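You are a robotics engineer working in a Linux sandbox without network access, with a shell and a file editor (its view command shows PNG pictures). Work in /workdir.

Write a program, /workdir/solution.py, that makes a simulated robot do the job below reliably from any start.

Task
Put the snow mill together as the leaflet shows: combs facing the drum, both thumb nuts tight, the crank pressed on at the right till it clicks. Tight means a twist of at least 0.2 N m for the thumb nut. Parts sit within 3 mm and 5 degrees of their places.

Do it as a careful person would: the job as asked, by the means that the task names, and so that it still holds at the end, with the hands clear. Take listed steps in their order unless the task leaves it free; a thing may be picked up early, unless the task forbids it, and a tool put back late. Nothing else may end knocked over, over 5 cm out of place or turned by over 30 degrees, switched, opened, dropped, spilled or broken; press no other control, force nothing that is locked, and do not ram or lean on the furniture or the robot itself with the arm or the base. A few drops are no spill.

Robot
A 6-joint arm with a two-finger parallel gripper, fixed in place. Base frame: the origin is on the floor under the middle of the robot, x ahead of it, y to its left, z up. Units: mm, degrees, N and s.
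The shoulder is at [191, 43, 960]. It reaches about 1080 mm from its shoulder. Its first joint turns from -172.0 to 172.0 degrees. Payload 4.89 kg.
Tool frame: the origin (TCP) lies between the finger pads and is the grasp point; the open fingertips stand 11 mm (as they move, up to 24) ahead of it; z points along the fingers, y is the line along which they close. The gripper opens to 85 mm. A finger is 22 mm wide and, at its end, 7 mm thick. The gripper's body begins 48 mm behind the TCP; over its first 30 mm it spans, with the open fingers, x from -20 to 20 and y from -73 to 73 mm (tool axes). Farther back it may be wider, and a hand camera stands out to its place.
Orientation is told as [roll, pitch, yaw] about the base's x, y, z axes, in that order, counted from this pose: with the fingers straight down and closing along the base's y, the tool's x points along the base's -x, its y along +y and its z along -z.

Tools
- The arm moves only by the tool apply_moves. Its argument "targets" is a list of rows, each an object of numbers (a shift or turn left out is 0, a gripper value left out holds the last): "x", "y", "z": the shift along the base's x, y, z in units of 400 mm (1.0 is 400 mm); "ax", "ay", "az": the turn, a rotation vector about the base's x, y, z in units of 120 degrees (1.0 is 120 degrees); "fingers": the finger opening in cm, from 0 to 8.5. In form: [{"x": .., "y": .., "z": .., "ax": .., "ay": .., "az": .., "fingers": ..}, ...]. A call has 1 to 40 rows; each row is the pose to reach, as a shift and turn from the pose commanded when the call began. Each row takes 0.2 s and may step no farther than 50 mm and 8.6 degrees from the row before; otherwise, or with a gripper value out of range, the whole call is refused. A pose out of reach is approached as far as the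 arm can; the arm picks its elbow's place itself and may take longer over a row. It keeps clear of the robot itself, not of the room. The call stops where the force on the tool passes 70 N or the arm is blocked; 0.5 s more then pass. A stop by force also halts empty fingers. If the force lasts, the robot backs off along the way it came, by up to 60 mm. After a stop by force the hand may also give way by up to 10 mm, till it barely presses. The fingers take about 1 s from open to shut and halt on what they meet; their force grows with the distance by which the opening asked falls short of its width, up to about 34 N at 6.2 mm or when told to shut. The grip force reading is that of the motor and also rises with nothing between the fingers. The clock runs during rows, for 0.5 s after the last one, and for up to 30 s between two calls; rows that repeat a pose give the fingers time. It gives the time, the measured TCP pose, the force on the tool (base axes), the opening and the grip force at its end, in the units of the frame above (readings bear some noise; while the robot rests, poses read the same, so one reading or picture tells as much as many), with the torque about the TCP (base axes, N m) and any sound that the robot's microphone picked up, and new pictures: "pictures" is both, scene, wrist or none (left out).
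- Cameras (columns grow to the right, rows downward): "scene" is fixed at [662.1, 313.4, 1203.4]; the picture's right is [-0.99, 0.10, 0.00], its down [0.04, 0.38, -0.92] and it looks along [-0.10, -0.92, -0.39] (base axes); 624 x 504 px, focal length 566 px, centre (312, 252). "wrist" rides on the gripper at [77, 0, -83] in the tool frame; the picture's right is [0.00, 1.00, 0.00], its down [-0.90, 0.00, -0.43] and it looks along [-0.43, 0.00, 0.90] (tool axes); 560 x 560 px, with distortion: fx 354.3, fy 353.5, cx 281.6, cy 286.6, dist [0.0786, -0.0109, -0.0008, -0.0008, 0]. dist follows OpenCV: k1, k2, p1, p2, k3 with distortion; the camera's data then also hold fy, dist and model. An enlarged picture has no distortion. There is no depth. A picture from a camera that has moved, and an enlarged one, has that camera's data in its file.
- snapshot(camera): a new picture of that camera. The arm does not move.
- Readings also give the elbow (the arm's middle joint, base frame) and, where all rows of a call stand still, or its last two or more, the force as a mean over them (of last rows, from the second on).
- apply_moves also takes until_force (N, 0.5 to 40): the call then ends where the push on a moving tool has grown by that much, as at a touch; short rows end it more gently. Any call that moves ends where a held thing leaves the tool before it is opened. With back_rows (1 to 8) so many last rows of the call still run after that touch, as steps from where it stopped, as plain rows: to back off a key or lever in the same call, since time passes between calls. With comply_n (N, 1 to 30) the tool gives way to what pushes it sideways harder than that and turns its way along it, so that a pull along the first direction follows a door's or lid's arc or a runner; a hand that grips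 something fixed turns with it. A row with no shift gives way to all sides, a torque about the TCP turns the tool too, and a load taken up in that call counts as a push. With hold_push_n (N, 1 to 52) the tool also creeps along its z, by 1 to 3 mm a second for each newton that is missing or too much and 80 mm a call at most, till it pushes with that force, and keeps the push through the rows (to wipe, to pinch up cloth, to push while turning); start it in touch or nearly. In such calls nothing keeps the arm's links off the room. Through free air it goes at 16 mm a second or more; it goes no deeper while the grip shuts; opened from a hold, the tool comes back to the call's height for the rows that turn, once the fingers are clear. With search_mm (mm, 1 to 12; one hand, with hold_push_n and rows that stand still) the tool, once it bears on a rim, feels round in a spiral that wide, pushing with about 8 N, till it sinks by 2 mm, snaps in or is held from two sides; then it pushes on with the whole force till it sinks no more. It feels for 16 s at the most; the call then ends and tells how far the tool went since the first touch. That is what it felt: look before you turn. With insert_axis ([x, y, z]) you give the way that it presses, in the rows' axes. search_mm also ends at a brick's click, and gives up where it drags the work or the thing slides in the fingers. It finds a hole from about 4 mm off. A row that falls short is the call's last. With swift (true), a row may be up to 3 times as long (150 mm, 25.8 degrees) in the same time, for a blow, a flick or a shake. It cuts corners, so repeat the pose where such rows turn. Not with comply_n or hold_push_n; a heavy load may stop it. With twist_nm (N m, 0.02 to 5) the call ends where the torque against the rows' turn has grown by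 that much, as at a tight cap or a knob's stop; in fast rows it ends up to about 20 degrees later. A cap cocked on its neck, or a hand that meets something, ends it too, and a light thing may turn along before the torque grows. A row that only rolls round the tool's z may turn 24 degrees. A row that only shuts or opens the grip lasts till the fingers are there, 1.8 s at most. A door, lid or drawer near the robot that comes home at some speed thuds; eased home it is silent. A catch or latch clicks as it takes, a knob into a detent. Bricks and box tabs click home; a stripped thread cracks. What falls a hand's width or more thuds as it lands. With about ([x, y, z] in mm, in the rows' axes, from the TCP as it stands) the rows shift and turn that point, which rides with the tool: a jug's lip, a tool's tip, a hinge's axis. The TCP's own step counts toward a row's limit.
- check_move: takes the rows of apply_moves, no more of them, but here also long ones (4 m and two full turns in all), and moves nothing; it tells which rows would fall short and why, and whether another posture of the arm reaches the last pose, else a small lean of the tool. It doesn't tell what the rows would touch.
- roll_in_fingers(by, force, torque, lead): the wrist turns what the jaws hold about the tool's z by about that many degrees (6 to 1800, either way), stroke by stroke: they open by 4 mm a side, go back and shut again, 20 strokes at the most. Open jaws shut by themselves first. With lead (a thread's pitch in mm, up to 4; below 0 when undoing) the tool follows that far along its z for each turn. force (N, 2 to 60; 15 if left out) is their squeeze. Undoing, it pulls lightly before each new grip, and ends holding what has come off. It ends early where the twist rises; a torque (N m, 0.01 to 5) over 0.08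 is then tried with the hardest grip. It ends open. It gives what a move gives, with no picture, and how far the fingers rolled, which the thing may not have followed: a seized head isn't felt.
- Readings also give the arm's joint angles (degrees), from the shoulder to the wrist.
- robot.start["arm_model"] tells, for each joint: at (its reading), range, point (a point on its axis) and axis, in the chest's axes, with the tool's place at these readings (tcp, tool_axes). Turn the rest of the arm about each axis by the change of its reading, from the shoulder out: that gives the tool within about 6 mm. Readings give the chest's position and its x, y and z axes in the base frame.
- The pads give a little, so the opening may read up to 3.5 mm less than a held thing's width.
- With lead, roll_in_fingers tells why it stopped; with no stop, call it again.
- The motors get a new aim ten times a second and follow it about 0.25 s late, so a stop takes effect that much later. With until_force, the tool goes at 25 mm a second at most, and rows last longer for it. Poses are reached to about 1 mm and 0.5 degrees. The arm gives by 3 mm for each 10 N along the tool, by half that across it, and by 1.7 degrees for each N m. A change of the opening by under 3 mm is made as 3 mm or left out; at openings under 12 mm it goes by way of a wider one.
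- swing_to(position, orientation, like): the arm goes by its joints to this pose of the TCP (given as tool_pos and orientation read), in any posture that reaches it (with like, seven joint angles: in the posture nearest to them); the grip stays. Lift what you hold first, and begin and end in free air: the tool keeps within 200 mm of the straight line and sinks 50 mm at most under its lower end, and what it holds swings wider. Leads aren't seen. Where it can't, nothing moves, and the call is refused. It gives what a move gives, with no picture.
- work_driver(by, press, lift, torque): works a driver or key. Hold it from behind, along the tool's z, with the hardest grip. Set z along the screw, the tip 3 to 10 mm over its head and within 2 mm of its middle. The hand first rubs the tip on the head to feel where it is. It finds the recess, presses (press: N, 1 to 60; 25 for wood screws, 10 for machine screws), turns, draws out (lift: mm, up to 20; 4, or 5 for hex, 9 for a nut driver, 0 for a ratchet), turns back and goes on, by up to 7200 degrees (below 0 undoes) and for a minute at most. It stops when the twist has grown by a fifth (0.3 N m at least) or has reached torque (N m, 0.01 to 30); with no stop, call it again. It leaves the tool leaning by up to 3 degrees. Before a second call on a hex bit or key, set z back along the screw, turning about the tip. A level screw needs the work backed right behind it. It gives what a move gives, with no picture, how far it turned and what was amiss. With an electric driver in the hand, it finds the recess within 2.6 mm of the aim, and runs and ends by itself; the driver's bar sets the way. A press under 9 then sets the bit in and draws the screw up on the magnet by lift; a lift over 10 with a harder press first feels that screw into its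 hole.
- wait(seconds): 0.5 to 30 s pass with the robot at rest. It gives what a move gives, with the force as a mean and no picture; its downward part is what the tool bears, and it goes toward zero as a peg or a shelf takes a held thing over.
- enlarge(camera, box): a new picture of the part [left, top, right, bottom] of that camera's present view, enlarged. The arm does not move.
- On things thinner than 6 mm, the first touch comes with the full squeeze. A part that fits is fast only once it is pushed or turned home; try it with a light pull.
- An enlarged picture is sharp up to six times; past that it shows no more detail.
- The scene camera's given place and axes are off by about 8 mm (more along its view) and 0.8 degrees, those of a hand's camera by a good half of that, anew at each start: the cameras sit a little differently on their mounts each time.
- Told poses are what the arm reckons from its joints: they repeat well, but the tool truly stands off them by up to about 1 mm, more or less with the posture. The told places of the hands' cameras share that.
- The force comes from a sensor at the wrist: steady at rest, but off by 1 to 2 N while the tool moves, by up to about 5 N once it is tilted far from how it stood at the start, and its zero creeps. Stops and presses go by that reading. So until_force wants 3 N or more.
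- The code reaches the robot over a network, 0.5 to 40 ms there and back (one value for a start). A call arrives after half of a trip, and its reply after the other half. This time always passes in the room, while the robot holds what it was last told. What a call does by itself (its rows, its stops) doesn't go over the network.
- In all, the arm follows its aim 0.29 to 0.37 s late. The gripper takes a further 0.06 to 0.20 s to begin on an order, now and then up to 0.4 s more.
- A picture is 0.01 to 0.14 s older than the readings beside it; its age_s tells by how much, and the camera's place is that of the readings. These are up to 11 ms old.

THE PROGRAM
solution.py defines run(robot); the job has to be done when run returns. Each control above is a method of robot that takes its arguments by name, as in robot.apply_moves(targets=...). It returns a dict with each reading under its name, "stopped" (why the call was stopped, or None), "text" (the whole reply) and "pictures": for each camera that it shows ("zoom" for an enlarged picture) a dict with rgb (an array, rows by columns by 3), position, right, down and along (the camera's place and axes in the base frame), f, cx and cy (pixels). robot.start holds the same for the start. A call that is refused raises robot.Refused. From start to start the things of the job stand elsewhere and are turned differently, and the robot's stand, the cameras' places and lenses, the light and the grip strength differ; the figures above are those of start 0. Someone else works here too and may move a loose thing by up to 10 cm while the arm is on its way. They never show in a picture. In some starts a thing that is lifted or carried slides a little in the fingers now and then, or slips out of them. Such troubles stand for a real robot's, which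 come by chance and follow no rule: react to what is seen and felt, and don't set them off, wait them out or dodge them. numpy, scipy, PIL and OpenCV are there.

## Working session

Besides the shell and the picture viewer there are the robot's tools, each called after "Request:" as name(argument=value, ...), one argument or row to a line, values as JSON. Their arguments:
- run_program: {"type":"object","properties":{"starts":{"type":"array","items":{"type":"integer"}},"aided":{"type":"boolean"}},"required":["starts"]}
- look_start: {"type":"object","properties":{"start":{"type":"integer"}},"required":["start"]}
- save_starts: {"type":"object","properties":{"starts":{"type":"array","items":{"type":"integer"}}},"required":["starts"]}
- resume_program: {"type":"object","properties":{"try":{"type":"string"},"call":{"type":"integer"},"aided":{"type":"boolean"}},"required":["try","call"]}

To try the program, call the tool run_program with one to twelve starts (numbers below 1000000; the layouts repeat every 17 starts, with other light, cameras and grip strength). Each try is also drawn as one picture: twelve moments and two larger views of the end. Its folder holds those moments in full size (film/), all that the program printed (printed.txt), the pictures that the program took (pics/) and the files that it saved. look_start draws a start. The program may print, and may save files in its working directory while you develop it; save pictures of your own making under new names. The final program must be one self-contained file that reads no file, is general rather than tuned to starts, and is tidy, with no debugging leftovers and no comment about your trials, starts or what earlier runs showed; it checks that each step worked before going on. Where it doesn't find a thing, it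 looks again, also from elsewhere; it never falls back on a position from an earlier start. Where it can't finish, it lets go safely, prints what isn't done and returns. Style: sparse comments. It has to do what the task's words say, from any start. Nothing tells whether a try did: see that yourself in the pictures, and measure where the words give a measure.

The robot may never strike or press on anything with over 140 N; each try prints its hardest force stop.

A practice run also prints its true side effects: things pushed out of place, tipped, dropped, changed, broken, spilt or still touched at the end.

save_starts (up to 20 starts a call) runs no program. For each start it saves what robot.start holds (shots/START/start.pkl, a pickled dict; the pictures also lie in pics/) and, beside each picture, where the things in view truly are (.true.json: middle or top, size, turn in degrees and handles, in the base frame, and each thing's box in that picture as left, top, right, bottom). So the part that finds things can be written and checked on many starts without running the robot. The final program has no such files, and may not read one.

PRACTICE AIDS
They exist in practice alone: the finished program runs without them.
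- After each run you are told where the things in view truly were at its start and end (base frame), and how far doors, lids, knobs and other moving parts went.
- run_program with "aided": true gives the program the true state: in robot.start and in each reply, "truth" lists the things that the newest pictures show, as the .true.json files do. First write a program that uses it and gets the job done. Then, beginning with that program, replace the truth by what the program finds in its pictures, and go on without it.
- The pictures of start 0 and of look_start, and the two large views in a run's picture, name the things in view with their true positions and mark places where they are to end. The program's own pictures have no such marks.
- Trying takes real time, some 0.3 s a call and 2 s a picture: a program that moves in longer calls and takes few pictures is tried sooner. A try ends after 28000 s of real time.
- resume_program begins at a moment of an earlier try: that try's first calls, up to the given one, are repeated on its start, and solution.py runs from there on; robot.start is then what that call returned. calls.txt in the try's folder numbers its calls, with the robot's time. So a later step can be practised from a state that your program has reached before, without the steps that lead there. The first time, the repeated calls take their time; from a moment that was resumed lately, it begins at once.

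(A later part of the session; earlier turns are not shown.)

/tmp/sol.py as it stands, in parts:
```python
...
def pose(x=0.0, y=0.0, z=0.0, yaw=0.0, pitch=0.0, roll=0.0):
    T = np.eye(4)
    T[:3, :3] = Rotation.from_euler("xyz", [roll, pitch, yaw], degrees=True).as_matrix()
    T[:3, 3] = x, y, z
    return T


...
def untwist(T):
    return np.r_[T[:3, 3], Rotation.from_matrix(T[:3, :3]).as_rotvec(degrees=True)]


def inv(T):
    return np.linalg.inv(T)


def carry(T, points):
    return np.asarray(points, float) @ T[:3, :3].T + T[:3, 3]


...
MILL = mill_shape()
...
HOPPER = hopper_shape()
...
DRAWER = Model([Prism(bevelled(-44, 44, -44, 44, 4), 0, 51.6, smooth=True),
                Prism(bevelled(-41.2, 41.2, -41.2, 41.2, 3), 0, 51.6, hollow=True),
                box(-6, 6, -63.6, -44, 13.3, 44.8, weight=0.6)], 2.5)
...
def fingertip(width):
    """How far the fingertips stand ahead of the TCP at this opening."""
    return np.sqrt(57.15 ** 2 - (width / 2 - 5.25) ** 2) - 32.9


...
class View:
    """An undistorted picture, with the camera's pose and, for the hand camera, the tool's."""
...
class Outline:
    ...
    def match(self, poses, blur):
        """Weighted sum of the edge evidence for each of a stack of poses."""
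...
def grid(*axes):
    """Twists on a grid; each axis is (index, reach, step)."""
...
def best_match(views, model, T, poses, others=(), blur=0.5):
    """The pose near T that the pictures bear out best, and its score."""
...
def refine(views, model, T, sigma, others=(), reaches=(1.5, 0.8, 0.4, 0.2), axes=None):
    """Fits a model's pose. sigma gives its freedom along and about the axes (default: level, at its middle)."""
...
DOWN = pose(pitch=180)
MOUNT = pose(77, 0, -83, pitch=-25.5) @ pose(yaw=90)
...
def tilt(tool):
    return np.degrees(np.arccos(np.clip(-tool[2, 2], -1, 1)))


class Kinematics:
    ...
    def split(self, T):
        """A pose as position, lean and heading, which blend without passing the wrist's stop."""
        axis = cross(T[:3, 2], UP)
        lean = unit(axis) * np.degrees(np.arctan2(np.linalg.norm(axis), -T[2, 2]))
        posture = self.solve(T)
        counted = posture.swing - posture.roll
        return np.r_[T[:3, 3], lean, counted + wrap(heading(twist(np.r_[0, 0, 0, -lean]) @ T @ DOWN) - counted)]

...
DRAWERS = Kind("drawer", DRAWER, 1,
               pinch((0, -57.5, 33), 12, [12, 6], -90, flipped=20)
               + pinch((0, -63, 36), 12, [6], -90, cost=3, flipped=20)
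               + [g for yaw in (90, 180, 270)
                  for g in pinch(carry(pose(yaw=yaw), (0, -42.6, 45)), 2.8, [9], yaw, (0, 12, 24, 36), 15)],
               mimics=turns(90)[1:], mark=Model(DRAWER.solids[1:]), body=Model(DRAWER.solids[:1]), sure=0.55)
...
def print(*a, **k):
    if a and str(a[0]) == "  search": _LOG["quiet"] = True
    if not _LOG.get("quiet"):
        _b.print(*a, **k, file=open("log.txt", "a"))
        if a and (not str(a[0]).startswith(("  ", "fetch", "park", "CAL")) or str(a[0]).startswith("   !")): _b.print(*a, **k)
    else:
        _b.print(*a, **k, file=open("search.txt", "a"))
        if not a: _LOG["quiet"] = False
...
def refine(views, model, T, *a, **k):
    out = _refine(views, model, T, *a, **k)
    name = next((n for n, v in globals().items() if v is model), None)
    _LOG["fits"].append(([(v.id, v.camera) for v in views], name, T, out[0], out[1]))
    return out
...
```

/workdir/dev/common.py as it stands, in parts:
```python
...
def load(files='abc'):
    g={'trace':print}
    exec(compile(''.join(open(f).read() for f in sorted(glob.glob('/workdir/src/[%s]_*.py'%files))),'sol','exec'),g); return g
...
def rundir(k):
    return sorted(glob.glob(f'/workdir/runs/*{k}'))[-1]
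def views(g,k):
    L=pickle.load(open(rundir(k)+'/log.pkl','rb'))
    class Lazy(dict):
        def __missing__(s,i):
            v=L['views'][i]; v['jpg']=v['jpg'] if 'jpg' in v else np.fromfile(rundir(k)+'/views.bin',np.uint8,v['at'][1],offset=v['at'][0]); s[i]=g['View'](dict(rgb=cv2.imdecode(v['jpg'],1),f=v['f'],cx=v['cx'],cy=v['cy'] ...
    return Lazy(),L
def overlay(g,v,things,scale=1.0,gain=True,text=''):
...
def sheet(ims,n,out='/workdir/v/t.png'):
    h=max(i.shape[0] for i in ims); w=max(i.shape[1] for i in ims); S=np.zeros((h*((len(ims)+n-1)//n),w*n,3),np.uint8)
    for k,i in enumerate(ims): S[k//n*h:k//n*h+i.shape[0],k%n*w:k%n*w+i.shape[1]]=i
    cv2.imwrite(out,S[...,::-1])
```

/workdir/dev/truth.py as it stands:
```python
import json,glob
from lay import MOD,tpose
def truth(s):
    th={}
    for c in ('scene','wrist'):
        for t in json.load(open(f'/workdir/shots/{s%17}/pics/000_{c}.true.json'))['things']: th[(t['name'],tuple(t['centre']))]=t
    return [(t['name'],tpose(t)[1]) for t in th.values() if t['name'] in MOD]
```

```bash
cd /workdir && for s in 115 132 149; do echo == $s; grep -A1 "search comb" runs/048_start$s/search.txt | head -8 | cut -c1-200; done
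cat > dev/u1.py <<'E'
from common import *
g=load('abcd')
for s in (115,132,149):
    V,L=views(g,f'048_start{s}'); st=L['states'][0]
    print(s,[(n,(g['inv'](st['mill'])@T)[:3,3].round().tolist()) for n,T,_ in st['parts'] if n=='comb'])
# true extents in the mill frame
import json
rows={}
for s in range(17):
    th={}
    for c in ('scene','wrist'):
        for t in json.load(open(f'/workdir/shots/{s}/pics/000_{c}.true.json'))['things']: th[(t['name'],tuple(t['centre']))]=t
    print(s,sorted({k[0] for k in th}))
    if s==13: print(list(th.values())[-3:])
E
cd dev && ./py u1.py | cut -c1-600
```

```text
== 115
  search comb 6 [[0.49 0.46 0.43 0.43 0.4 ]
 [1.   1.   1.   1.   1.  ]]
--
  search comb 2 [[ 0.29  0.28  0.28  0.27  0.27]
 [ 0.47 -0.35  0.47  0.47 -0.  ]]
--
  search comb 4 [[ 0.08  0.08  0.07  0.07  0.07]
 [-0.35 -0.   -0.35  0.   -0.01]]
== 132
  search comb 6 [[0.56 0.5  0.41 0.41 0.39]
 [1.   1.   1.   1.   1.  ]]
--
  search comb 2 [[ 0.29  0.28  0.27  0.27  0.27]
 [ 0.47 -0.35 -0.    0.47 -0.35]]
--
  search comb 4 [[ 0.09  0.08  0.07  0.06  0.06]
 [-0.26 -0.05 -0.35  0.47 -0.  ]]
== 149
  search comb 6 [[0.5  0.44 0.43 0.4  0.39]
 [1.   1.   1.   1.   1.  ]]
--
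  search comb 2 [[0.35 0.31 0.25 0.25 0.25]
 [0.46 0.   0.46 0.01 0.47]]
--
  search comb 4 [[ 0.08  0.08  0.08  0.07  0.07]
 [-0.36 -0.36  0.48  0.18  0.01]]
115 [('comb', [-110.0, -160.0, 0.0]), ('comb', [-407.0, -6.0, -0.0])]
132 [('comb', [-110.0, -160.0, 0.0]), ('comb', [-419.0, -12.0, 0.0])]
149 [('comb', [-111.0, -160.0, -0.0]), ('comb', [-419.0, -15.0, -0.0])]
0 ['bearing keeper', 'brass bearing', 'drum rest', 'hopper lid', 'mill crank', 'mill hopper', 'snow drawer', 'snow screen', 'steel comb', 'thumb nut', 'toothed drum']
1 ['bearing keeper', 'brass bearing', 'drum rest', 'hopper lid', 'mill crank', 'mill hopper', 'snow drawer', 'snow screen', 'steel comb', 'thumb nut', 'toothed drum']
2 ['bearing keeper', 'brass bearing', 'hopper lid', 'mill crank', 'mill hopper', 'snow drawer', 'snow screen', 'steel comb', 'thumb nut', 'toothed drum', 'turntable platter']
3 ['bearing keeper', 'brass bearing', 'drum rest', 'hopper lid', 'mill crank', 'mill hopper', 'snow drawer', 'snow screen', 'steel comb', 'thumb nut', 'toothed drum']
4 ['bearing keeper', 'brass bearing', 'hopper lid', 'mill crank', 'mill hopper', 'snow drawer', 'snow screen', 'steel comb', 'thumb nut', 'toothed drum']
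5 ['bearing keeper', 'brass bearing', 'drum rest', 'hopper lid', 'mill crank', 'mill hopper', 'snow drawer', 'snow screen', 'steel comb', 'thumb nut', 'toothed drum']
6 ['bearing keeper', 'brass bearing', 'drum rest', 'hopper lid', 'mill crank', 'mill hopper', 'snow drawer', 'snow screen', 'steel comb', 'thumb nut', 'toothed drum']
7 ['bearing keeper', 'brass bearing', 'hopper lid', 'mill crank', 'mill hopper', 'snow drawer', 'snow screen', 'speed knob', 'steel comb', 'thumb nut', 'toothed drum']
8 ['bearing keeper', 'brass bearing', 'hopper lid', 'mill crank', 'mill hopper', 'snow drawer', 'snow screen', 'steel comb', 'thumb nut', 'toothed drum']
9 ['bearing keeper', 'brass bearing', 'hopper lid', 'mill crank', 'mill hopper', 'snow drawer', 'snow screen', 'steel comb', 'thumb nut', 'toothed drum']
10 ['bearing keeper', 'brass bearing', 'drum rest', 'hopper lid', 'mill crank', 'mill hopper', 'snow drawer', 'snow screen', 'steel comb', 'thumb nut', 'toothed drum']
11 ['bearing keeper', 'brass bearing', 'drum rest', 'hopper lid', 'mill crank', 'mill hopper', 'snow drawer', 'snow screen', 'steel comb', 'thumb nut', 'toothed drum']
12 ['bearing keeper', 'brass bearing', 'hopper lid', 'mill crank', 'mill hopper', 'snow drawer', 'snow screen', 'steel comb', 'thumb nut', 'toothed drum']
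13 ['bearing keeper', 'brass bearing', 'hopper lid', 'mill crank', 'mill hopper', 'snow drawer', 'snow screen', 'steel comb', 'thumb nut', 'toothed drum']
[{'name': 'thumb nut', 'centre': [649.0, -443.0, 749.0], 'size': [27.0, 27.0, 19.0], 'yaw': -130.0, 'tilt': 0, 'foot_top_z': [740.0, 759.0], 'box': [-6, 255, 13, 281]}, {'name': 'thumb nut', 'centre': [438.0, -451.0, 749.0], 'size': [27.0, 27.0, 19.0], 'yaw': -46.0, 'tilt': 0, 'foot_top_z': [740.0, 759.0]}, {'name': 'mill crank', 'centre': [382.0, -579.0, 751.0], 'size': [86.0, 23.0, 60.0], 'yaw': -117.0, 'tilt': 88, 'foot_top_z': [737.0, 765.0]}]
14 ['bearing keeper', 'brass bearing', 'hopper lid', 'mill crank', 'mill hopper', 'snow drawer', 'snow screen', 'steel comb', 'thumb nut', 'toothed drum']
15 ['bearing keeper', 'brass bearing', 'drum rest', 'hopper lid', 'mill crank', 'mill hopper', 'snow drawer', 'snow screen', 'steel comb', 'thumb nut', 'toothed drum']
16 ['bearing keeper', 'brass bearing', 'hopper lid', 'mill crank', 'mill hopper', 'snow drawer', 'snow screen', 'steel comb', 'thumb nut', 'toothed drum', 'turntable platter']
```

```bash
cd /workdir/dev && cat > u2.py <<'E'
from common import *
import truth as tr
g=load('abcde')
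import re
# per layout: mill pose from a logged run
mills={}
for d in sorted(glob.glob('/workdir/runs/0[34]*')):
    try: L=pickle.load(open(d+'/log.pkl','rb'))
    except Exception: continue
    if L.get('states'): mills[int(d.split('start')[1])%17]=(L['states'][0]['mill'],L['states'][0]['leaflet'])
allp=[]
for s in sorted(mills):
    M,Lf=mills[s]; P=np.array([g['carry'](g['inv'](M),T[:3,3])[:2] for n,T in tr.truth(s)]); allp.append(P)
    print(s,len(P),'x',P[:,0].min().round(),P[:,0].max().round(),'y',P[:,1].min().round(),P[:,1].max().round(),'leaflet',g['untwist'](g['inv'](M)@Lf)[[0,1,5]].round(), 'mill',M[:2,3].round(), round(g['heading'](M)))
M=mills[13][0]
for n,p in (('platter',(856,-191,0)),('leaflet2',(1229,-212,0)),('leaflet2',(1201,-248,0)),('base',(1021,-24,0))): print(n,g['carry'](g['inv'](M),p).round())
M=mills[16][0]
for n,p in (('platter',(749,-226,0)),('knob',(742,0,0))): print(n,g['carry'](g['inv'](M),p).round())
V,L=views(g,'048_start115'); st=L['states'][0]
ims=[]
combs=[T for n,T in tr.truth(13) if 'comb' in n]; print(combs)
for i in range(11,17):
    ims.append(overlay(g,V[i],[(g['COMB'],T) for n,T,_ in st['parts'] if n=='comb'],0.85,text=str(i)))
sheet(ims,3)
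E
./py u2.py
```

```text
Traceback (most recent call last):
  File "/workdir/dev/u2.py", line 2, in <module>
    import truth as tr
  File "/workdir/dev/truth.py", line 2, in <module>
    from lay import MOD,tpose
ModuleNotFoundError: No module named 'lay'
```

View /workdir/v/t.png

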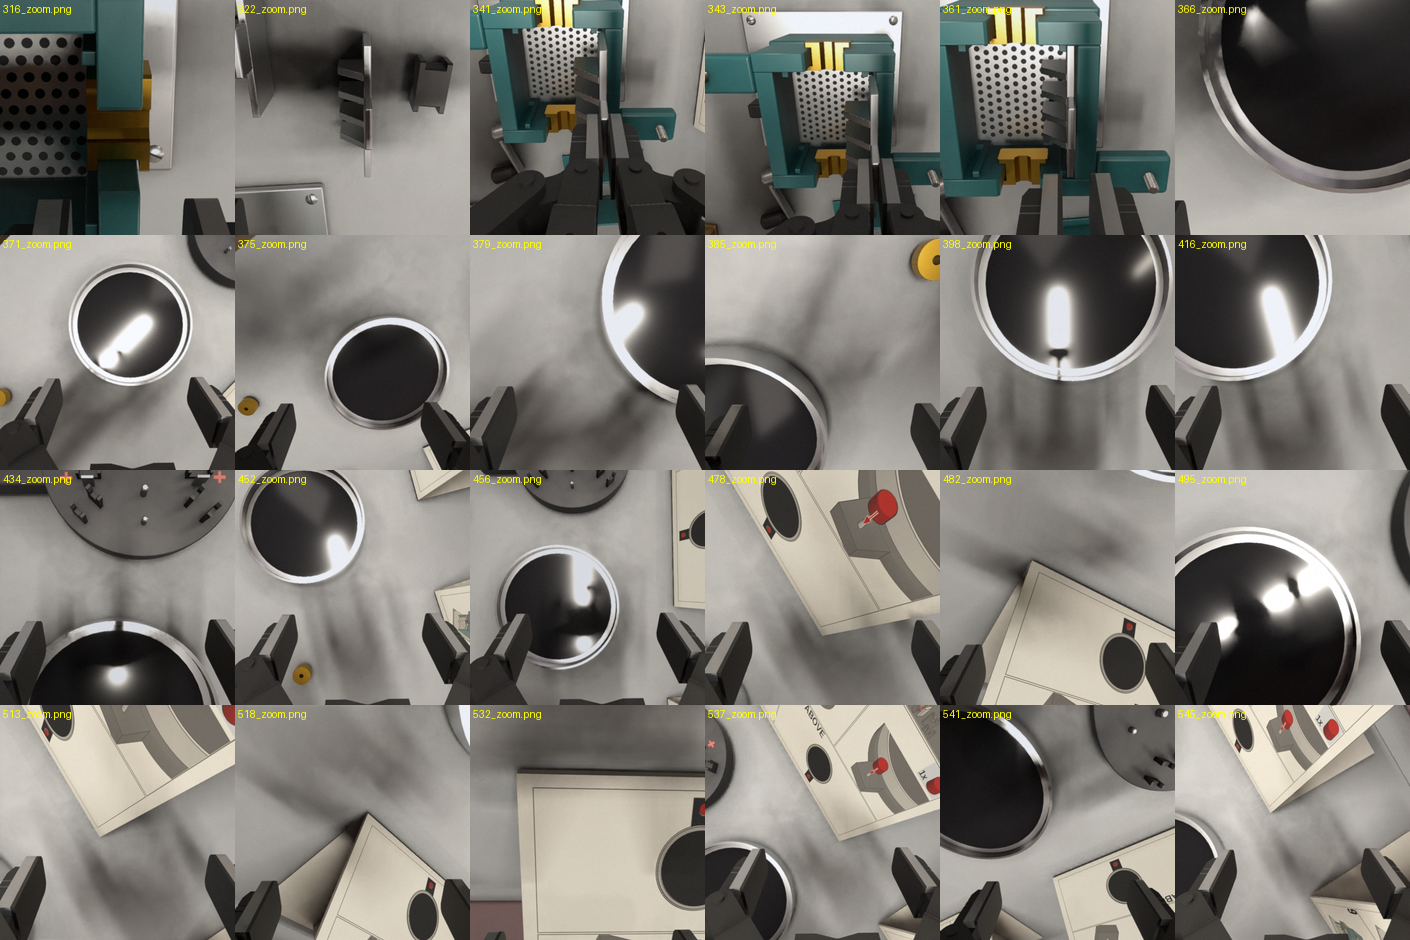

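```bash
cd /workdir/dev && cat >> common.py <<'E'
def things_true(s):
    th={}
    for c in ('scene','wrist'):
        for t in json.load(open(f'/workdir/shots/{s%17}/pics/000_{c}.true.json'))['things']:
            if not any(k in t['name'] for k in ('turntable','knob','leaflet','switch')): th[(t['name'],tuple(t['centre']))]=t
    return [(t['name'],np.array(t['centre'])) for t in th.values()]
E
sed -i 's/^import truth as tr$//; s/T\[:3,3\])\[:2\] for n,T in tr.truth(s)/T)[:2] for n,T in things_true(s)/; /^combs=/d' u2.py && ./py u2.py
```

```text
0 15 x -260.0 277.0 y -226.0 136.0 leaflet [ -7. 200.  -0.] mill [ 591. -576.] -135
1 15 x -256.0 292.0 y -232.0 124.0 leaflet [  0. 208.  -0.] mill [ 379. -648.] -135
2 14 x -317.0 280.0 y -223.0 99.0 leaflet [-101.  137.   -8.] mill [ 484. -541.] -135
3 15 x -246.0 285.0 y -231.0 157.0 leaflet [-57. 197.  -1.] mill [ 519. -577.] -135
4 14 x -343.0 297.0 y -221.0 78.0 leaflet [-43. 169.   2.] mill [ 555. -683.] -135
5 15 x -290.0 317.0 y -235.0 88.0 leaflet [ -3. 215.   1.] mill [ 448. -577.] -135
6 15 x -266.0 268.0 y -233.0 153.0 leaflet [  1. 210.   0.] mill [ 591. -434.] -135
7 14 x -275.0 274.0 y -226.0 113.0 leaflet [-69. 208.   1.] mill [ 520. -647.] -135
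8 14 x -234.0 292.0 y -247.0 141.0 leaflet [ 54. 209.  -1.] mill [ 519. -647.] -135
9 14 x -220.0 280.0 y -211.0 111.0 leaflet [-97. 169.  -4.] mill [ 308. -576.] -135
10 15 x -371.0 267.0 y -231.0 102.0 leaflet [ 98. 202.  -2.] mill [ 554. -613.] -135
11 15 x -251.0 273.0 y -234.0 103.0 leaflet [  1. 208.   1.] mill [ 519. -505.] -135
12 14 x -340.0 293.0 y -230.0 88.0 leaflet [ 14. 197.  -1.] mill [ 661. -577.] -135
13 14 x -274.0 285.0 y -214.0 42.0 leaflet [-101.  147.    3.] mill [ 556. -542.] -135
14 14 x -328.0 283.0 y -223.0 79.0 leaflet [  0. 208.  -0.] mill [ 519. -577.] -135
15 15 x -282.0 279.0 y -220.0 110.0 leaflet [ 71. 163.   4.] mill [ 344. -590.] 135
16 14 x -289.0 282.0 y -236.0 133.0 leaflet [-118.  186.    2.] mill [ 449. -576.] -135
platter [-456.  -41. -742.]
leaflet2 [-706.  237. -745.]
leaflet2 [-660.  243. -744.]
base [-690.  -43. -743.]
platter [-459.  -35. -740.]
knob [-614. -200. -740.]
```

View /workdir/v/t.png

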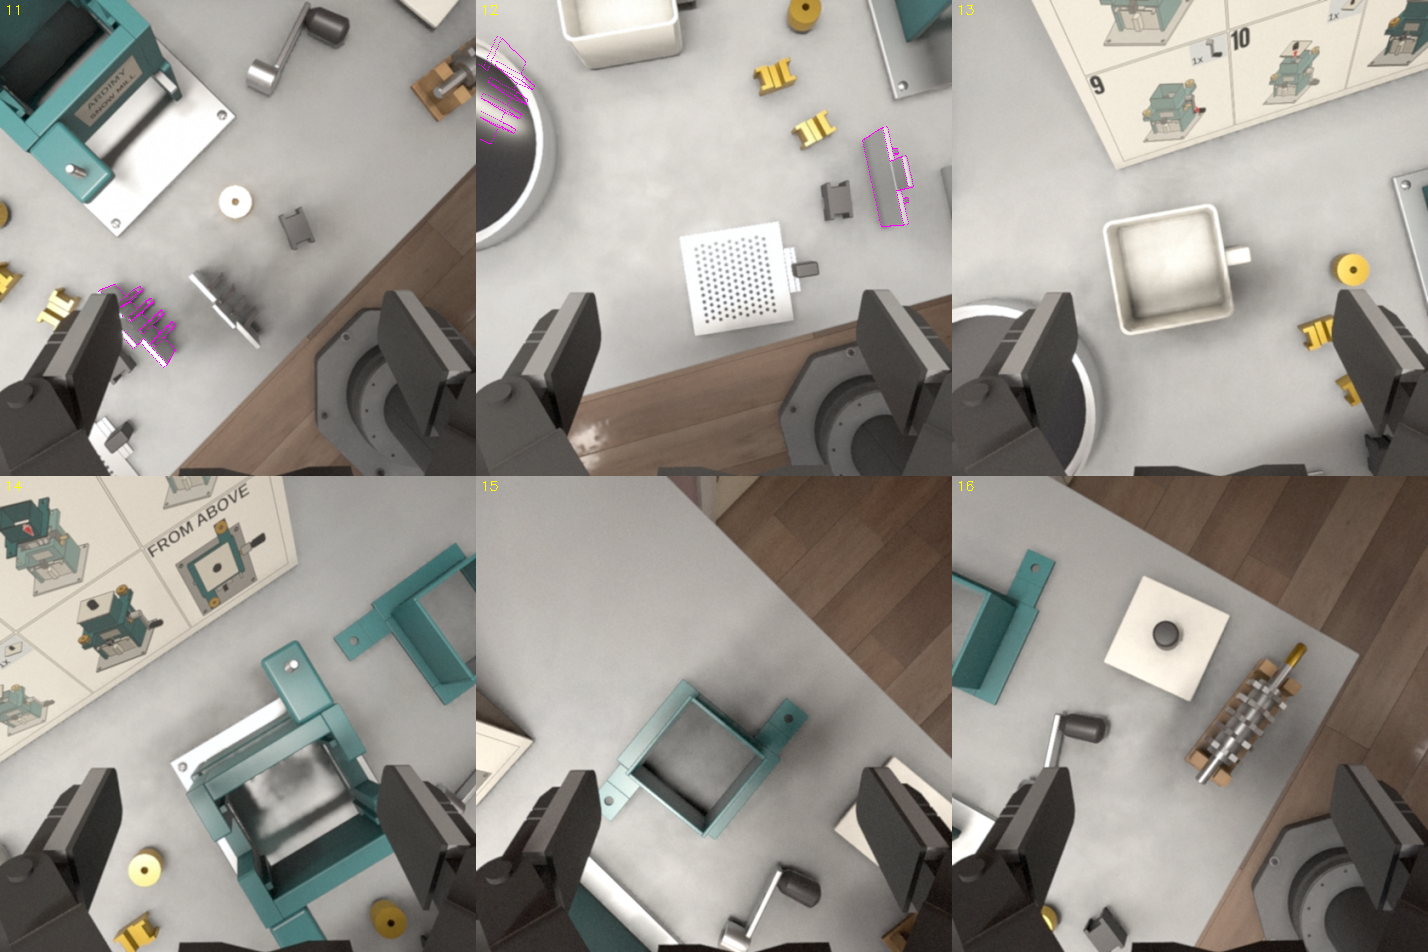

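```bash
cd /workdir/dev && cat > u3.py <<'E'
from common import *
g=load('abcdef'); globals().update({k:v for k,v in g.items() if k not in ('views',)})
from PIL import Image
def state(k): return pickle.load(open(rundir(k)+'/log.pkl','rb'))['states'][0]
def told(run,s):
    j=json.load(open(f'/workdir/runs/{run}/pics/000_wrist.json')); return j
def cam(j):
    C=np.eye(4); C[:3,:3]=Rotation.from_matrix(np.c_[j['right'],j['down'],j['along']]).as_matrix(); C[:3,3]=j['position']; return C
def view(run,n,mount,width):
    j=json.load(open(f'/workdir/runs/{run}/pics/{n:03d}_zoom.json')); tool=cam(j)@inv(MOUNT)
    return View(dict(rgb=np.array(Image.open(f'/workdir/runs/{run}/pics/{n:03d}_zoom.png').convert('RGB')),f=j['f'],cx=j['cx'],cy=j['cy']),tool@mount,tool,width)
if __name__=='__main__':
    st=state('048_start118'); M=st['mill']; ims=[]
    for a,b in ((582,584),(636,638)):
        v,w=view('047_start118',a,st['mount'],77),view('047_start118',b,st['mount'],77)
        T=M@pose(0,0,142.6); print('tool',untwist(inv(M)@v.tool@DOWN))
        T,s=best_match([v],HOPPER,T,T@grid((0,4,1),(1,8,1),(2,10,1),(3,6,2)),blur=.7); 
        T,sup=refine([v,w],HOPPER,T,[2,2,2,2,2,2]); print('hopper',untwist(inv(M)@T),s,sup,best_match([v],HOPPER,T,T[None],blur=.4)[1])
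        U,sup=refine([w],MILL,M,[0.6, 0.6, 0.3, 0.05, 0.05, 0.15],[(HOPPER,T)],(1.2,.7,.4,.2)); print('mill',untwist(inv(M)@U),sup)
        ims+=[overlay(g,v,[(HOPPER,T),(MILL,M,(255,255,0))],1.2),overlay(g,w,[(HOPPER,T),(MILL,U,(255,255,0))],1.2)]
    sheet(ims,2)
    st=state('048_start117'); M=st['mill']
    for n in (197,205):
        v=view('047_start117',n,st['mount'],12); g0=DRAWERS.grasps
        hold=min((x for x in g0 if x.cost==0),key=lambda x:tilt(inv(x.hold))).hold
        T=v.tool@hold; pads=v.tool@pose(z=fingertip(12)-5)
        U,s=best_match([v],DRAWER,T,pads@grid((0,10,2),(2,20,2),(4,40,2))@inv(pads)@T,blur=.9)
        U,sup=refine([v],DRAWER,U,[1,.4,1,.6,2,.6],axes=pads); print(n,untwist(inv(pads)@U@inv(T)@pads),s,sup,'lowest',carry(U,DRAWER.corners)[:,2].min()-M[2,3], 'tool',untwist(inv(M)@v.tool@DOWN))
E
./py u3.py; grep -h -A6 "fetch hopper" ../runs/048_start*/log.txt | grep "regard\|mill\|lower"
```

```text
tool [ -0.4    0.88 185.95  -0.1   -0.45  90.04]
hopper [  1.86  -0.3  132.15   1.35  -0.16   0.08] 0.3522040542970114 0.5257865413066799 0.42581376824374734
mill [-0.37  0.35 -0.5  -0.   -0.01 -0.02] 0.5514089306447018
tool [ -0.17   0.47 186.53  -0.28  -0.26  89.81]
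hopper [  1.25  -0.88 131.     0.34   0.15  -0.2 ] 0.34824824431454754 0.5863316551489843 0.47898408802260656
mill [-0.65  0.37 -0.35 -0.01 -0.01  0.02] 0.5178928236832966
197 [ -1.27  -0.03  18.73  -0.06 -12.94   0.14] 0.6912533617411991 0.8547693800550804 lowest 5.593481964006855 tool [  23.94 -169.99   90.55    0.57    0.51  -89.98]
205 [ 4.78 -0.01 18.33  0.02  6.61  0.14] 0.5167902100655661 0.785893170557874 lowest 24.794892894594227 tool [-262.     15.1    86.64   -0.51    0.13 -149.82]
  regard [0.42 0.87 0.77] [-0.45  0.11  0.06 -0.14 -0.07  0.31] [-0.31  0.06 -1.5 ]
  mill [-0.06  0.11  0.09  0.01  0.    0.02] 0.83
  lower [0. 0.] [ 0.32 -0.12  0.13  0.07 -0.13  0.28]
  regard [0.42 0.82 0.73] [-0.37  0.09 -0.39 -0.13 -0.03  0.38] [-0.92 -0.94 -0.93]
  mill [-0.08 -0.13  0.13  0.   -0.   -0.01] 0.88
  lower [0. 0.] [-0.44 -0.64  0.14  0.13 -0.08 -0.16]
  regard [0.42 0.84 0.75] [-0.63  0.09 -0.29  0.06 -0.03 -0.07] [-1.17  0.58 -2.5 ]
  mill [-0.27 -0.15  0.07 -0.01 -0.   -0.03] 0.87
  lower [0. 0.] [ 0.07 -0.13  0.38  0.02 -0.14  0.29]
  regard [0.42 0.93 0.83] [-0.73  0.02  0.14 -0.1  -0.11 -0.13] [-0.15  0.26 -1.64]
  mill [-0.18 -0.15  0.01  0.01  0.02 -0.08] 0.84
  lower [0. 0.] [-0.29  0.4   0.51  0.07  0.19 -0.15]
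  regard [0.42 0.7  0.62] [-0.46  0.08 -0.35 -0.14 -0.01 -0.25] [ 0.55 -0.39 -1.53]
  mill [-0.16 -0.08 -0.13  0.    0.01 -0.06] 0.78
  lower [0. 0.] [-0.29  0.25  0.46  0.06  0.12 -0.04]
  regard [0.42 0.86 0.77] [-0.23  0.06  0.08 -0.15 -0.14  0.11] [ 0.27  0.77 -1.71]
  mill [-0.27  0.19  0.07  0.01 -0.   -0.04] 0.83
  lower [0. 0.] [-0.68 -0.37  0.41 -0.04 -0.15 -0.12]
  regard [0.42 0.85 0.76] [-0.38  0.19 -0.07  0.07  0.04  0.15] [ 0.28  0.14 -1.31]
  mill [-0.17  0.34  0.24  0.01 -0.    0.01] 0.8
  lower [0. 0.] [ 0.8  -0.08  0.16  0.06 -0.21  0.1 ]
  regard [0.42 0.74 0.81] [-0.17  0.07  2.71  0.07 -0.19  0.36] [-0.66  0.26 -0.8 ]
  mill [ 0.1   0.06  0.12  0.01  0.   -0.01] 0.79
  lower [0. 0.] [-0.16  0.47  0.02  0.1  -0.08  0.08]
  regard [0.42 0.9  0.8 ] [ 0.06  0.03 -0.11 -0.29  0.01  0.06] [ 0.06  0.6  -2.91]
  mill [-0.17 -0.08  0.08  0.02 -0.   -0.02] 0.92
  lower [0. 0.] [ 0.39  0.13  0.27  0.13 -0.03 -0.28]
  regard [0.42 0.92 0.83] [-0.59  0.08  0.32  0.1   0.04 -0.07] [-0.55  0.34 -2.4 ]
  mill [ 0.04 -0.31  0.16 -0.    0.    0.02] 0.89
  lower [0. 0.] [ 0.    0.22  0.27  0.08 -0.06  0.28]
```

```bash
cd /workdir/dev && sed -i 's/grid((0,4,1),(1,8,1),(2,10,1),(3,6,2))/grid((0,2,1),(1,8,1),(2,25,1),(3,6,2))/' u3.py && ./py u3.py | head -6; cat > u4.py <<'E'
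import glob,re,numpy as np
np.set_printoptions(suppress=True,linewidth=190,precision=1)
n=0
for f in sorted(glob.glob('/workdir/runs/0[2-4]*/log.txt')):
    kind=None; L=open(f).read().split('\n')
    for i,l in enumerate(L):
        m=re.match(r'  grip ([a-z ]+) ',l)
        if m: kind=m.group(1)
        m=re.match(r'  regard \[(.*?)\] \[(.*?)\] \[(.*?)\]',l)
        if m:
            s,d=(np.array(m.group(k).split(),float) for k in (1,2)); n+=1
            if len(s)==3 and (np.abs(d[:3]).max()>2.5 or np.abs(d[3:]).max()>4 or s[1:].max()<s[0]*1.2): print(f.split('/')[-2],kind,np.round(s*100),d, '|',[x.strip()[:45] for x in L[i+1:i+12] if '!' in x][:1])
print(n)
E
./py u4.py | cut -c1-190
```

```text
tool [ -0.4    0.88 185.95  -0.1   -0.45  90.04]
hopper [ -0.07   1.06 126.79   0.34  -0.37  -0.09] 0.5780185849256197 0.8384344412724192 0.7168575750680403
mill [-0.46  0.3  -0.3  -0.   -0.02 -0.04] 0.5637676964714423
tool [ -0.17   0.47 186.53  -0.28  -0.26  89.81]
hopper [  0.14   0.05 127.41  -0.28  -0.34  -0.28] 0.5515698701198505 0.8153469297506266 0.6994902153397077
mill [-0.71  0.34 -0.3  -0.01 -0.02  0.04] 0.49555732661375484
025_start14 keeper [32. 37. 33.] [-0.2  0.  -0.1  0.   0.2 -0. ] | []
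025_start14 thumb nut [49. 57. 51.] [-0.5  0.   0.   0.1  0.1  0. ] | []
025_start16 thumb nut [49. 52. 43.] [-0.5  0.1 -0.4  0.2  0.1 -0. ] | []
025_start16 thumb nut [49. 46. 42.] [-0.  0.  0.  0. -0. -0.] | []
025_start16 thumb nut [49. 58. 52.] [-0.1 -0.   0.1 -0.   0.2 -0. ] | []
025_start2 thumb nut [49. 58. 53.] [-0.8  0.1  0.  -0.   0.3  0. ] | []
025_start2 lid [53. 45. 49.] [ 0.  0.  0. -0. -0. -0.] | ['! the lid does not go in (call 1052, view 105']
025_start2 lid [53. 72. 79.] [-0.7  0.3  3.9  0.1 -0.4  1. ] | []
025_start4 screen [47. 54. 56.] [ 1.9 -0.1 -3.   0.1 -3.3  0.6] | []
025_start6 thumb nut [49. 57. 51.] [-0.  -0.  -0.3 -0.   0.1  0. ] | []
026_start12 thumb nut [49. 57. 52.] [-0.2 -0.  -0.1  0.1  0.1 -0. ] | []
026_start15 thumb nut [49. 52. 59.] [ 0.2 -0.   2.1 -0.   7.5  0. ] | ['! the thumb nut lies otherwise than thought (']
026_start17 drawer [47. 18. 82.] [  0.2  -0.1   1.3   0.  -11.5  -0. ] | ['! dropped (call 269, view 42)']
026_start20 drawer [47. 56. 51.] [ 0.  -0.  -0.1 -0.1 -0.1  0. ] | ['! dropped (call 325, view 63)']
026_start20 keeper [32. 73. 75.] [ 0.2  0.1  0.9 -0.   6.1  0.1] | []
026_start24 crank [37. 69. 70.] [-0.1 -0.1  0.4  0.3 -4.4 -0.2] | ['! the crank does not click (call 2923, view 5']
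027_start37 thumb nut [49. 57. 50.] [-0.7  0.1  0.1  0.1  0.2 -0. ] | []
027_start39 thumb nut [49. 57. 52.] [-0.8  0.1  0.1 -0.   0.1  0. ] | []
027_start39 thumb nut [49. 47. 43.] [ 0. -0.  0. -0.  0.  0.] | []
027_start41 comb [34. 66. 67.] [-0.5  0.1  3.8  0.   0.3  0. ] | []
027_start41 comb [34. 37. 56.] [-0.3 -0.1  7.4 -0.1 -0.4 -0.1] | []
027_start45 thumb nut [49. 57. 51.] [-0.2 -0.  -0.4 -0.   0.2  0. ] | []
028_start12 thumb nut [49. 69. 75.] [-3.8  0.   7.1 -0.1  7.5  0.1] | ['! the thumb nut lies otherwise than thought (']
028_start9 crank [37. 64. 64.] [ 0.8 -0.2 -0.6  0.3 -5.3 -0.1] | ['! the crank does not click (call 2597, view 4']
028_start9 crank [37. 60. 61.] [ 0.7 -0.1 -0.6  0.1 -4.9 -0.2] | ['! the crank does not click (call 2876, view 4']
029_start52 comb [34. 47. 60.] [-0.3  0.   5.5  0.  -0.3 -0.1] | []
029_start52 thumb nut [49. 51. 46.] [-0.9 -0.   0.1 -0.1  0.2 -0. ] | []
029_start55 thumb nut [49. 57. 51.] [-0.7 -0.1  0.1  0.1  0.2  0. ] | []
029_start55 screen [47. 52. 47.] [ 0.2 -0.  -0.1 -0.1 -0.1  0. ] | []
029_start55 drum [26. 37. 38.] [ 1.  -0.   0.3  0.1 -8.2 -0. ] | []
029_start55 thumb nut [49. 55. 49.] [-0.5 -0.1  0.2 -0.   0.1  0. ] | []
029_start55 thumb nut [49. 56. 51.] [-0.  -0.1 -0.4 -0.   0.   0. ] | []
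029_start64 thumb nut [49. 53. 47.] [ 0.1 -0.1 -0.2 -0.1  0.2  0. ] | []
029_start65 keeper [32. 34. 31.] [ 0.1 -0.  -0.3 -0.1  0.2  0.1] | []
029_start65 thumb nut [49. 53. 48.] [-0.3 -0.  -0.1  0.1  0.   0. ] | []
029_start67 thumb nut [49. 57. 51.] [-0.2  0.1  0.1  0.1 -0.   0. ] | []
029_start67 bearing [36. 59. 62.] [-1.5  0.1  2.4  0.1  6.5 -0. ] | ['! the bearing lies otherwise than thought (ca']
029_start67 thumb nut [49. 52. 46.] [-0.7  0.  -0.3  0.  -0.2 -0. ] | []
030_start1 drum [26. 44. 46.] [-3.   0.   0.2 -0.1 14.   0.1] | ['! the drum has slid in the fingers (call 526,']
031_start68 screen [47. 72. 72.] [-1.1 -0.1  2.  -0.2  4.5 -0.6] | []
031_start75 thumb nut [49. 54. 48.] [-0.4  0.1  0.3 -0.1  0.3  0. ] | []
031_start75 thumb nut [49. 46. 41.] [ 0.  0.  0.  0.  0. -0.] | []
031_start75 thumb nut [49. 56. 49.] [-0.1  0.1 -0.6  0.1  0.2  0. ] | []
031_start78 thumb nut [49. 50. 45.] [-0.2  0.  -0.  -0.2  0.2  0. ] | []
033_start85 thumb nut [49. 57. 51.] [-0.3  0.  -0.4  0.   0.   0. ] | []
033_start86 thumb nut [49. 48. 44.] [ 0.  0.  0.  0. -0. -0.] | []
033_start86 thumb nut [49.  4. 72.] [-4.7  0.   2.7  0.   3.6 -0. ] | []
033_start87 crank [37. 38. 54.] [-5.8  0.1  0.1  0.1  2.2 -0.2] | []
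033_start88 bearing [36. 29. 53.] [-1.8  0.1  4.3  0.1 -0.6  0.1] | []
033_start88 comb [34. 44. 55.] [ 0.4  0.   6.8  0.3 -0.3 -0.1] | []
033_start88 hopper [42. 40. 81.] [-0.7  0.1  6.   0.1 -0.   0.1] | []
033_start88 thumb nut [49. 58. 51.] [-0.5 -0.  -0.5 -0.1 -0.   0. ] | []
033_start92 thumb nut [49. 55. 46.] [-0.1  0.   0.1  0.  -0.   0. ] | []
033_start92 hopper [42. 24. 64.] [ 0.5  0.   5.7 -0.  -0.5 -0. ] | []
033_start92 thumb nut [49. 51. 43.] [-0.5  0.  -0.4  0.1 -0.2  0. ] | []
033_start93 thumb nut [49. 57. 51.] [-0.5  0.   0.3 -0.   0.1  0. ] | []
034_start101 drawer [47. -7. 46.] [ 0.  0.  0. -0. -0. -0.] | ['! something lies where the drawer was to be p']
034_start101 drawer [47.  4. 59.] [ -2.8   0.1   7.8   0.  -12.6   0. ] | ['! something lies where the drawer was to be p']
034_start101 drawer [47. 68. 85.] [-0.8  0.   9.1 -0.2 11.7 -0.2] | []
034_start94 bearing [36. 57. 62.] [-3.2  0.1  2.9 -0.  -6.6  0. ] | ['! the bearing does not go in (call 363, view ']
034_start94 thumb nut [49. 54. 49.] [-0.5  0.   0.3  0.   0.2  0. ] | []
034_start95 thumb nut [49. 58. 52.] [-0.2  0.  -0.   0.   0.1  0. ] | []
034_start96 thumb nut [49. 50. 45.] [-0.4 -0.  -0.1 -0.   0.1 -0. ] | []
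034_start96 thumb nut [49. 50. 44.] [-0.1 -0.  -0.4 -0.1 -0.1 -0. ] | []
034_start99 keeper [32. 35. 31.] [-0.2  0.   0.1 -0.2  0.2 -0.2] | []
034_start99 thumb nut [49. 54. 49.] [-0.7  0.  -0.3 -0.1  0.3  0. ] | []
036_start204 comb [34. 49. 59.] [-0.1 -0.   7.1  0.2  0.3 -0. ] | ['! dropped (call 578, view 75)']
036_start204 lid [53. 69. 79.] [ 0.3  0.2  1.1 -0.1 -4.4  4.1] | []
036_start206 thumb nut [49. 60. 67.] [-1.7  0.   5.2 -0.1  7.1  0.1] | []
036_start214 keeper [32. 74. 78.] [ 0.2  0.   0.7 -0.   4.1  0. ] | []
036_start214 hopper [42. 31. 69.] [-0.1  0.1  6.   0.1 -0.2  0.1] | []
036_start214 thumb nut [49. 52. 46.] [-0.5 -0.  -0.1  0.1  0.1  0. ] | []
036_start214 thumb nut [49. 58. 52.] [-0.3 -0.  -0.3 -0.2  0.3  0. ] | []
036_start216 comb [34. 42. 60.] [-0.8 -0.   6.9  0.2  0.3  0.3] | []
036_start216 keeper [32. 49. 50.] [-0.4  0.   2.9 -0.   0.2 -0.1] | ['! dropped (call 741, view 96)']
036_start216 hopper [42. 20. 72.] [ 0.  -0.2 10.  -0.7  0.1 -0.2] | []
041_start220 thumb nut [49. 53. 47.] [-0.2  0.  -0.1 -0.1 -0.2  0. ] | []
041_start220 hopper [42. 47. 68.] [ 2.8  0.1 -2.9  0.2 -3.5  0. ] | ['! the hopper does not sit right (call 2833, v']
041_start222 comb [34. 44. 62.] [ 0.4 -0.   6.5 -0.1 -1.6 -0.1] | []
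041_start222 thumb nut [49. 55. 50.] [-0.2  0.  -0.2  0.1 -0.1 -0. ] | []
041_start224 thumb nut [49. 58. 51.] [-0.4 -0.   0.3 -0.2  0.2 -0. ] | []
041_start228 keeper [32. 77. 80.] [-0.9 -0.1  2.8 -0.1  5.9  0.1] | []
041_start228 thumb nut [49. 56. 50.] [-0.3  0.  -0.3 -0.2 -0.  -0. ] | []
041_start230 drawer [47. 47. 84.] [ 0.   0.   0.1  0.1 -4.9 -0.1] | ['! dropped (call 202, view 31)']
041_start230 drum [26. 20. 46.] [-0.2  0.   4.1  0.1 -0.   0.1] | ['! dropped (call 632, view 81)']
041_start230 thumb nut [49. 51. 46.] [-0.4 -0.  -0.1 -0.1  0.2  0. ] | []
041_start232 thumb nut [49. 49. 43.] [ 0. -0.  0. -0.  0. -0.] | []
041_start232 thumb nut [49. 55. 47.] [-0.4 -0.   0.2 -0.1  0.3 -0. ] | []
045_start103 thumb nut [49. 51. 46.] [-0.1 -0.  -0.   0.1  0.2 -0. ] | []
045_start105 thumb nut [49. 56. 50.] [-0.5 -0.  -0.  -0.1 -0.1  0. ] | []
045_start107 thumb nut [49. 58. 52.] [-0.2 -0.   0.1  0.1  0.1 -0. ] | []
045_start109 thumb nut [49. 58. 52.] [-0.6  0.   0.   0.2  0.  -0. ] | []
045_start109 thumb nut [49. 54. 48.] [-0.   0.  -0.1 -0.1  0.  -0. ] | ['! the drawer was missed by the fingers (call ']
045_start109 thumb nut [49. 55. 49.] [-0.3  0.  -0.3  0.1 -0.   0. ] | []
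045_start109 thumb nut [49. 58. 51.] [-0.   0.  -0.1  0.1  0.1 -0. ] | []
045_start110 screen [47. 36. 77.] [ 0.5  0.1  0.8 -0.1 -8.2 -0.3] | []
045_start110 comb [34. 45. 50.] [-0.4  0.1  7.7  0.2 -0.7  0. ] | []
045_start111 thumb nut [49. 66. 69.] [-0.3  0.   3.5 -0.  -0.3  0. ] | []
045_start111 bearing [36. 37. 61.] [-0.4  0.1  2.9 -0.1 -0.2  0. ] | []
045_start111 lid [53. 52. 85.] [-0.1  0.1  3.6  0.1 -0.   1.9] | []
045_start113 thumb nut [49. 52. 46.] [-0.4 -0.1 -0.1  0.   0.1 -0. ] | []
045_start113 thumb nut [49. 56. 50.] [-0.3 -0.1 -0.2  0.1  0.2  0. ] | []
048_start117 comb [34. 47. 54.] [-2.3  0.1  7.8 -0.1  1.1  0.1] | ['! the comb does not go in (call 390, view 46)']
048_start118 thumb nut [49. 57. 50.] [-0.1 -0.  -0.1  0.  -0.  -0. ] | []
048_start118 thumb nut [49. 51. 45.] [-0.3 -0.   0.1  0.   0.  -0. ] | []
048_start133 thumb nut [49. 54. 48.] [-0.4 -0.   0.2 -0.   0.2 -0. ] | []
048_start135 thumb nut [49. 55. 47.] [-0.2  0.1 -0.4 -0.1 -0.1  0. ] | []
048_start149 hopper [42. 74. 81.] [-0.2  0.1  2.7  0.1 -0.2  0.4] | ['! the arm stopped short: stopped in row 13: t']
048_start149 thumb nut [49. 60. 64.] [-0.1  0.   2.9 -0.   0.7  0. ] | []
048_start152 thumb nut [49. 55. 49.] [-0.6  0.  -0.2 -0.   0.  -0. ] | []
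2431
```

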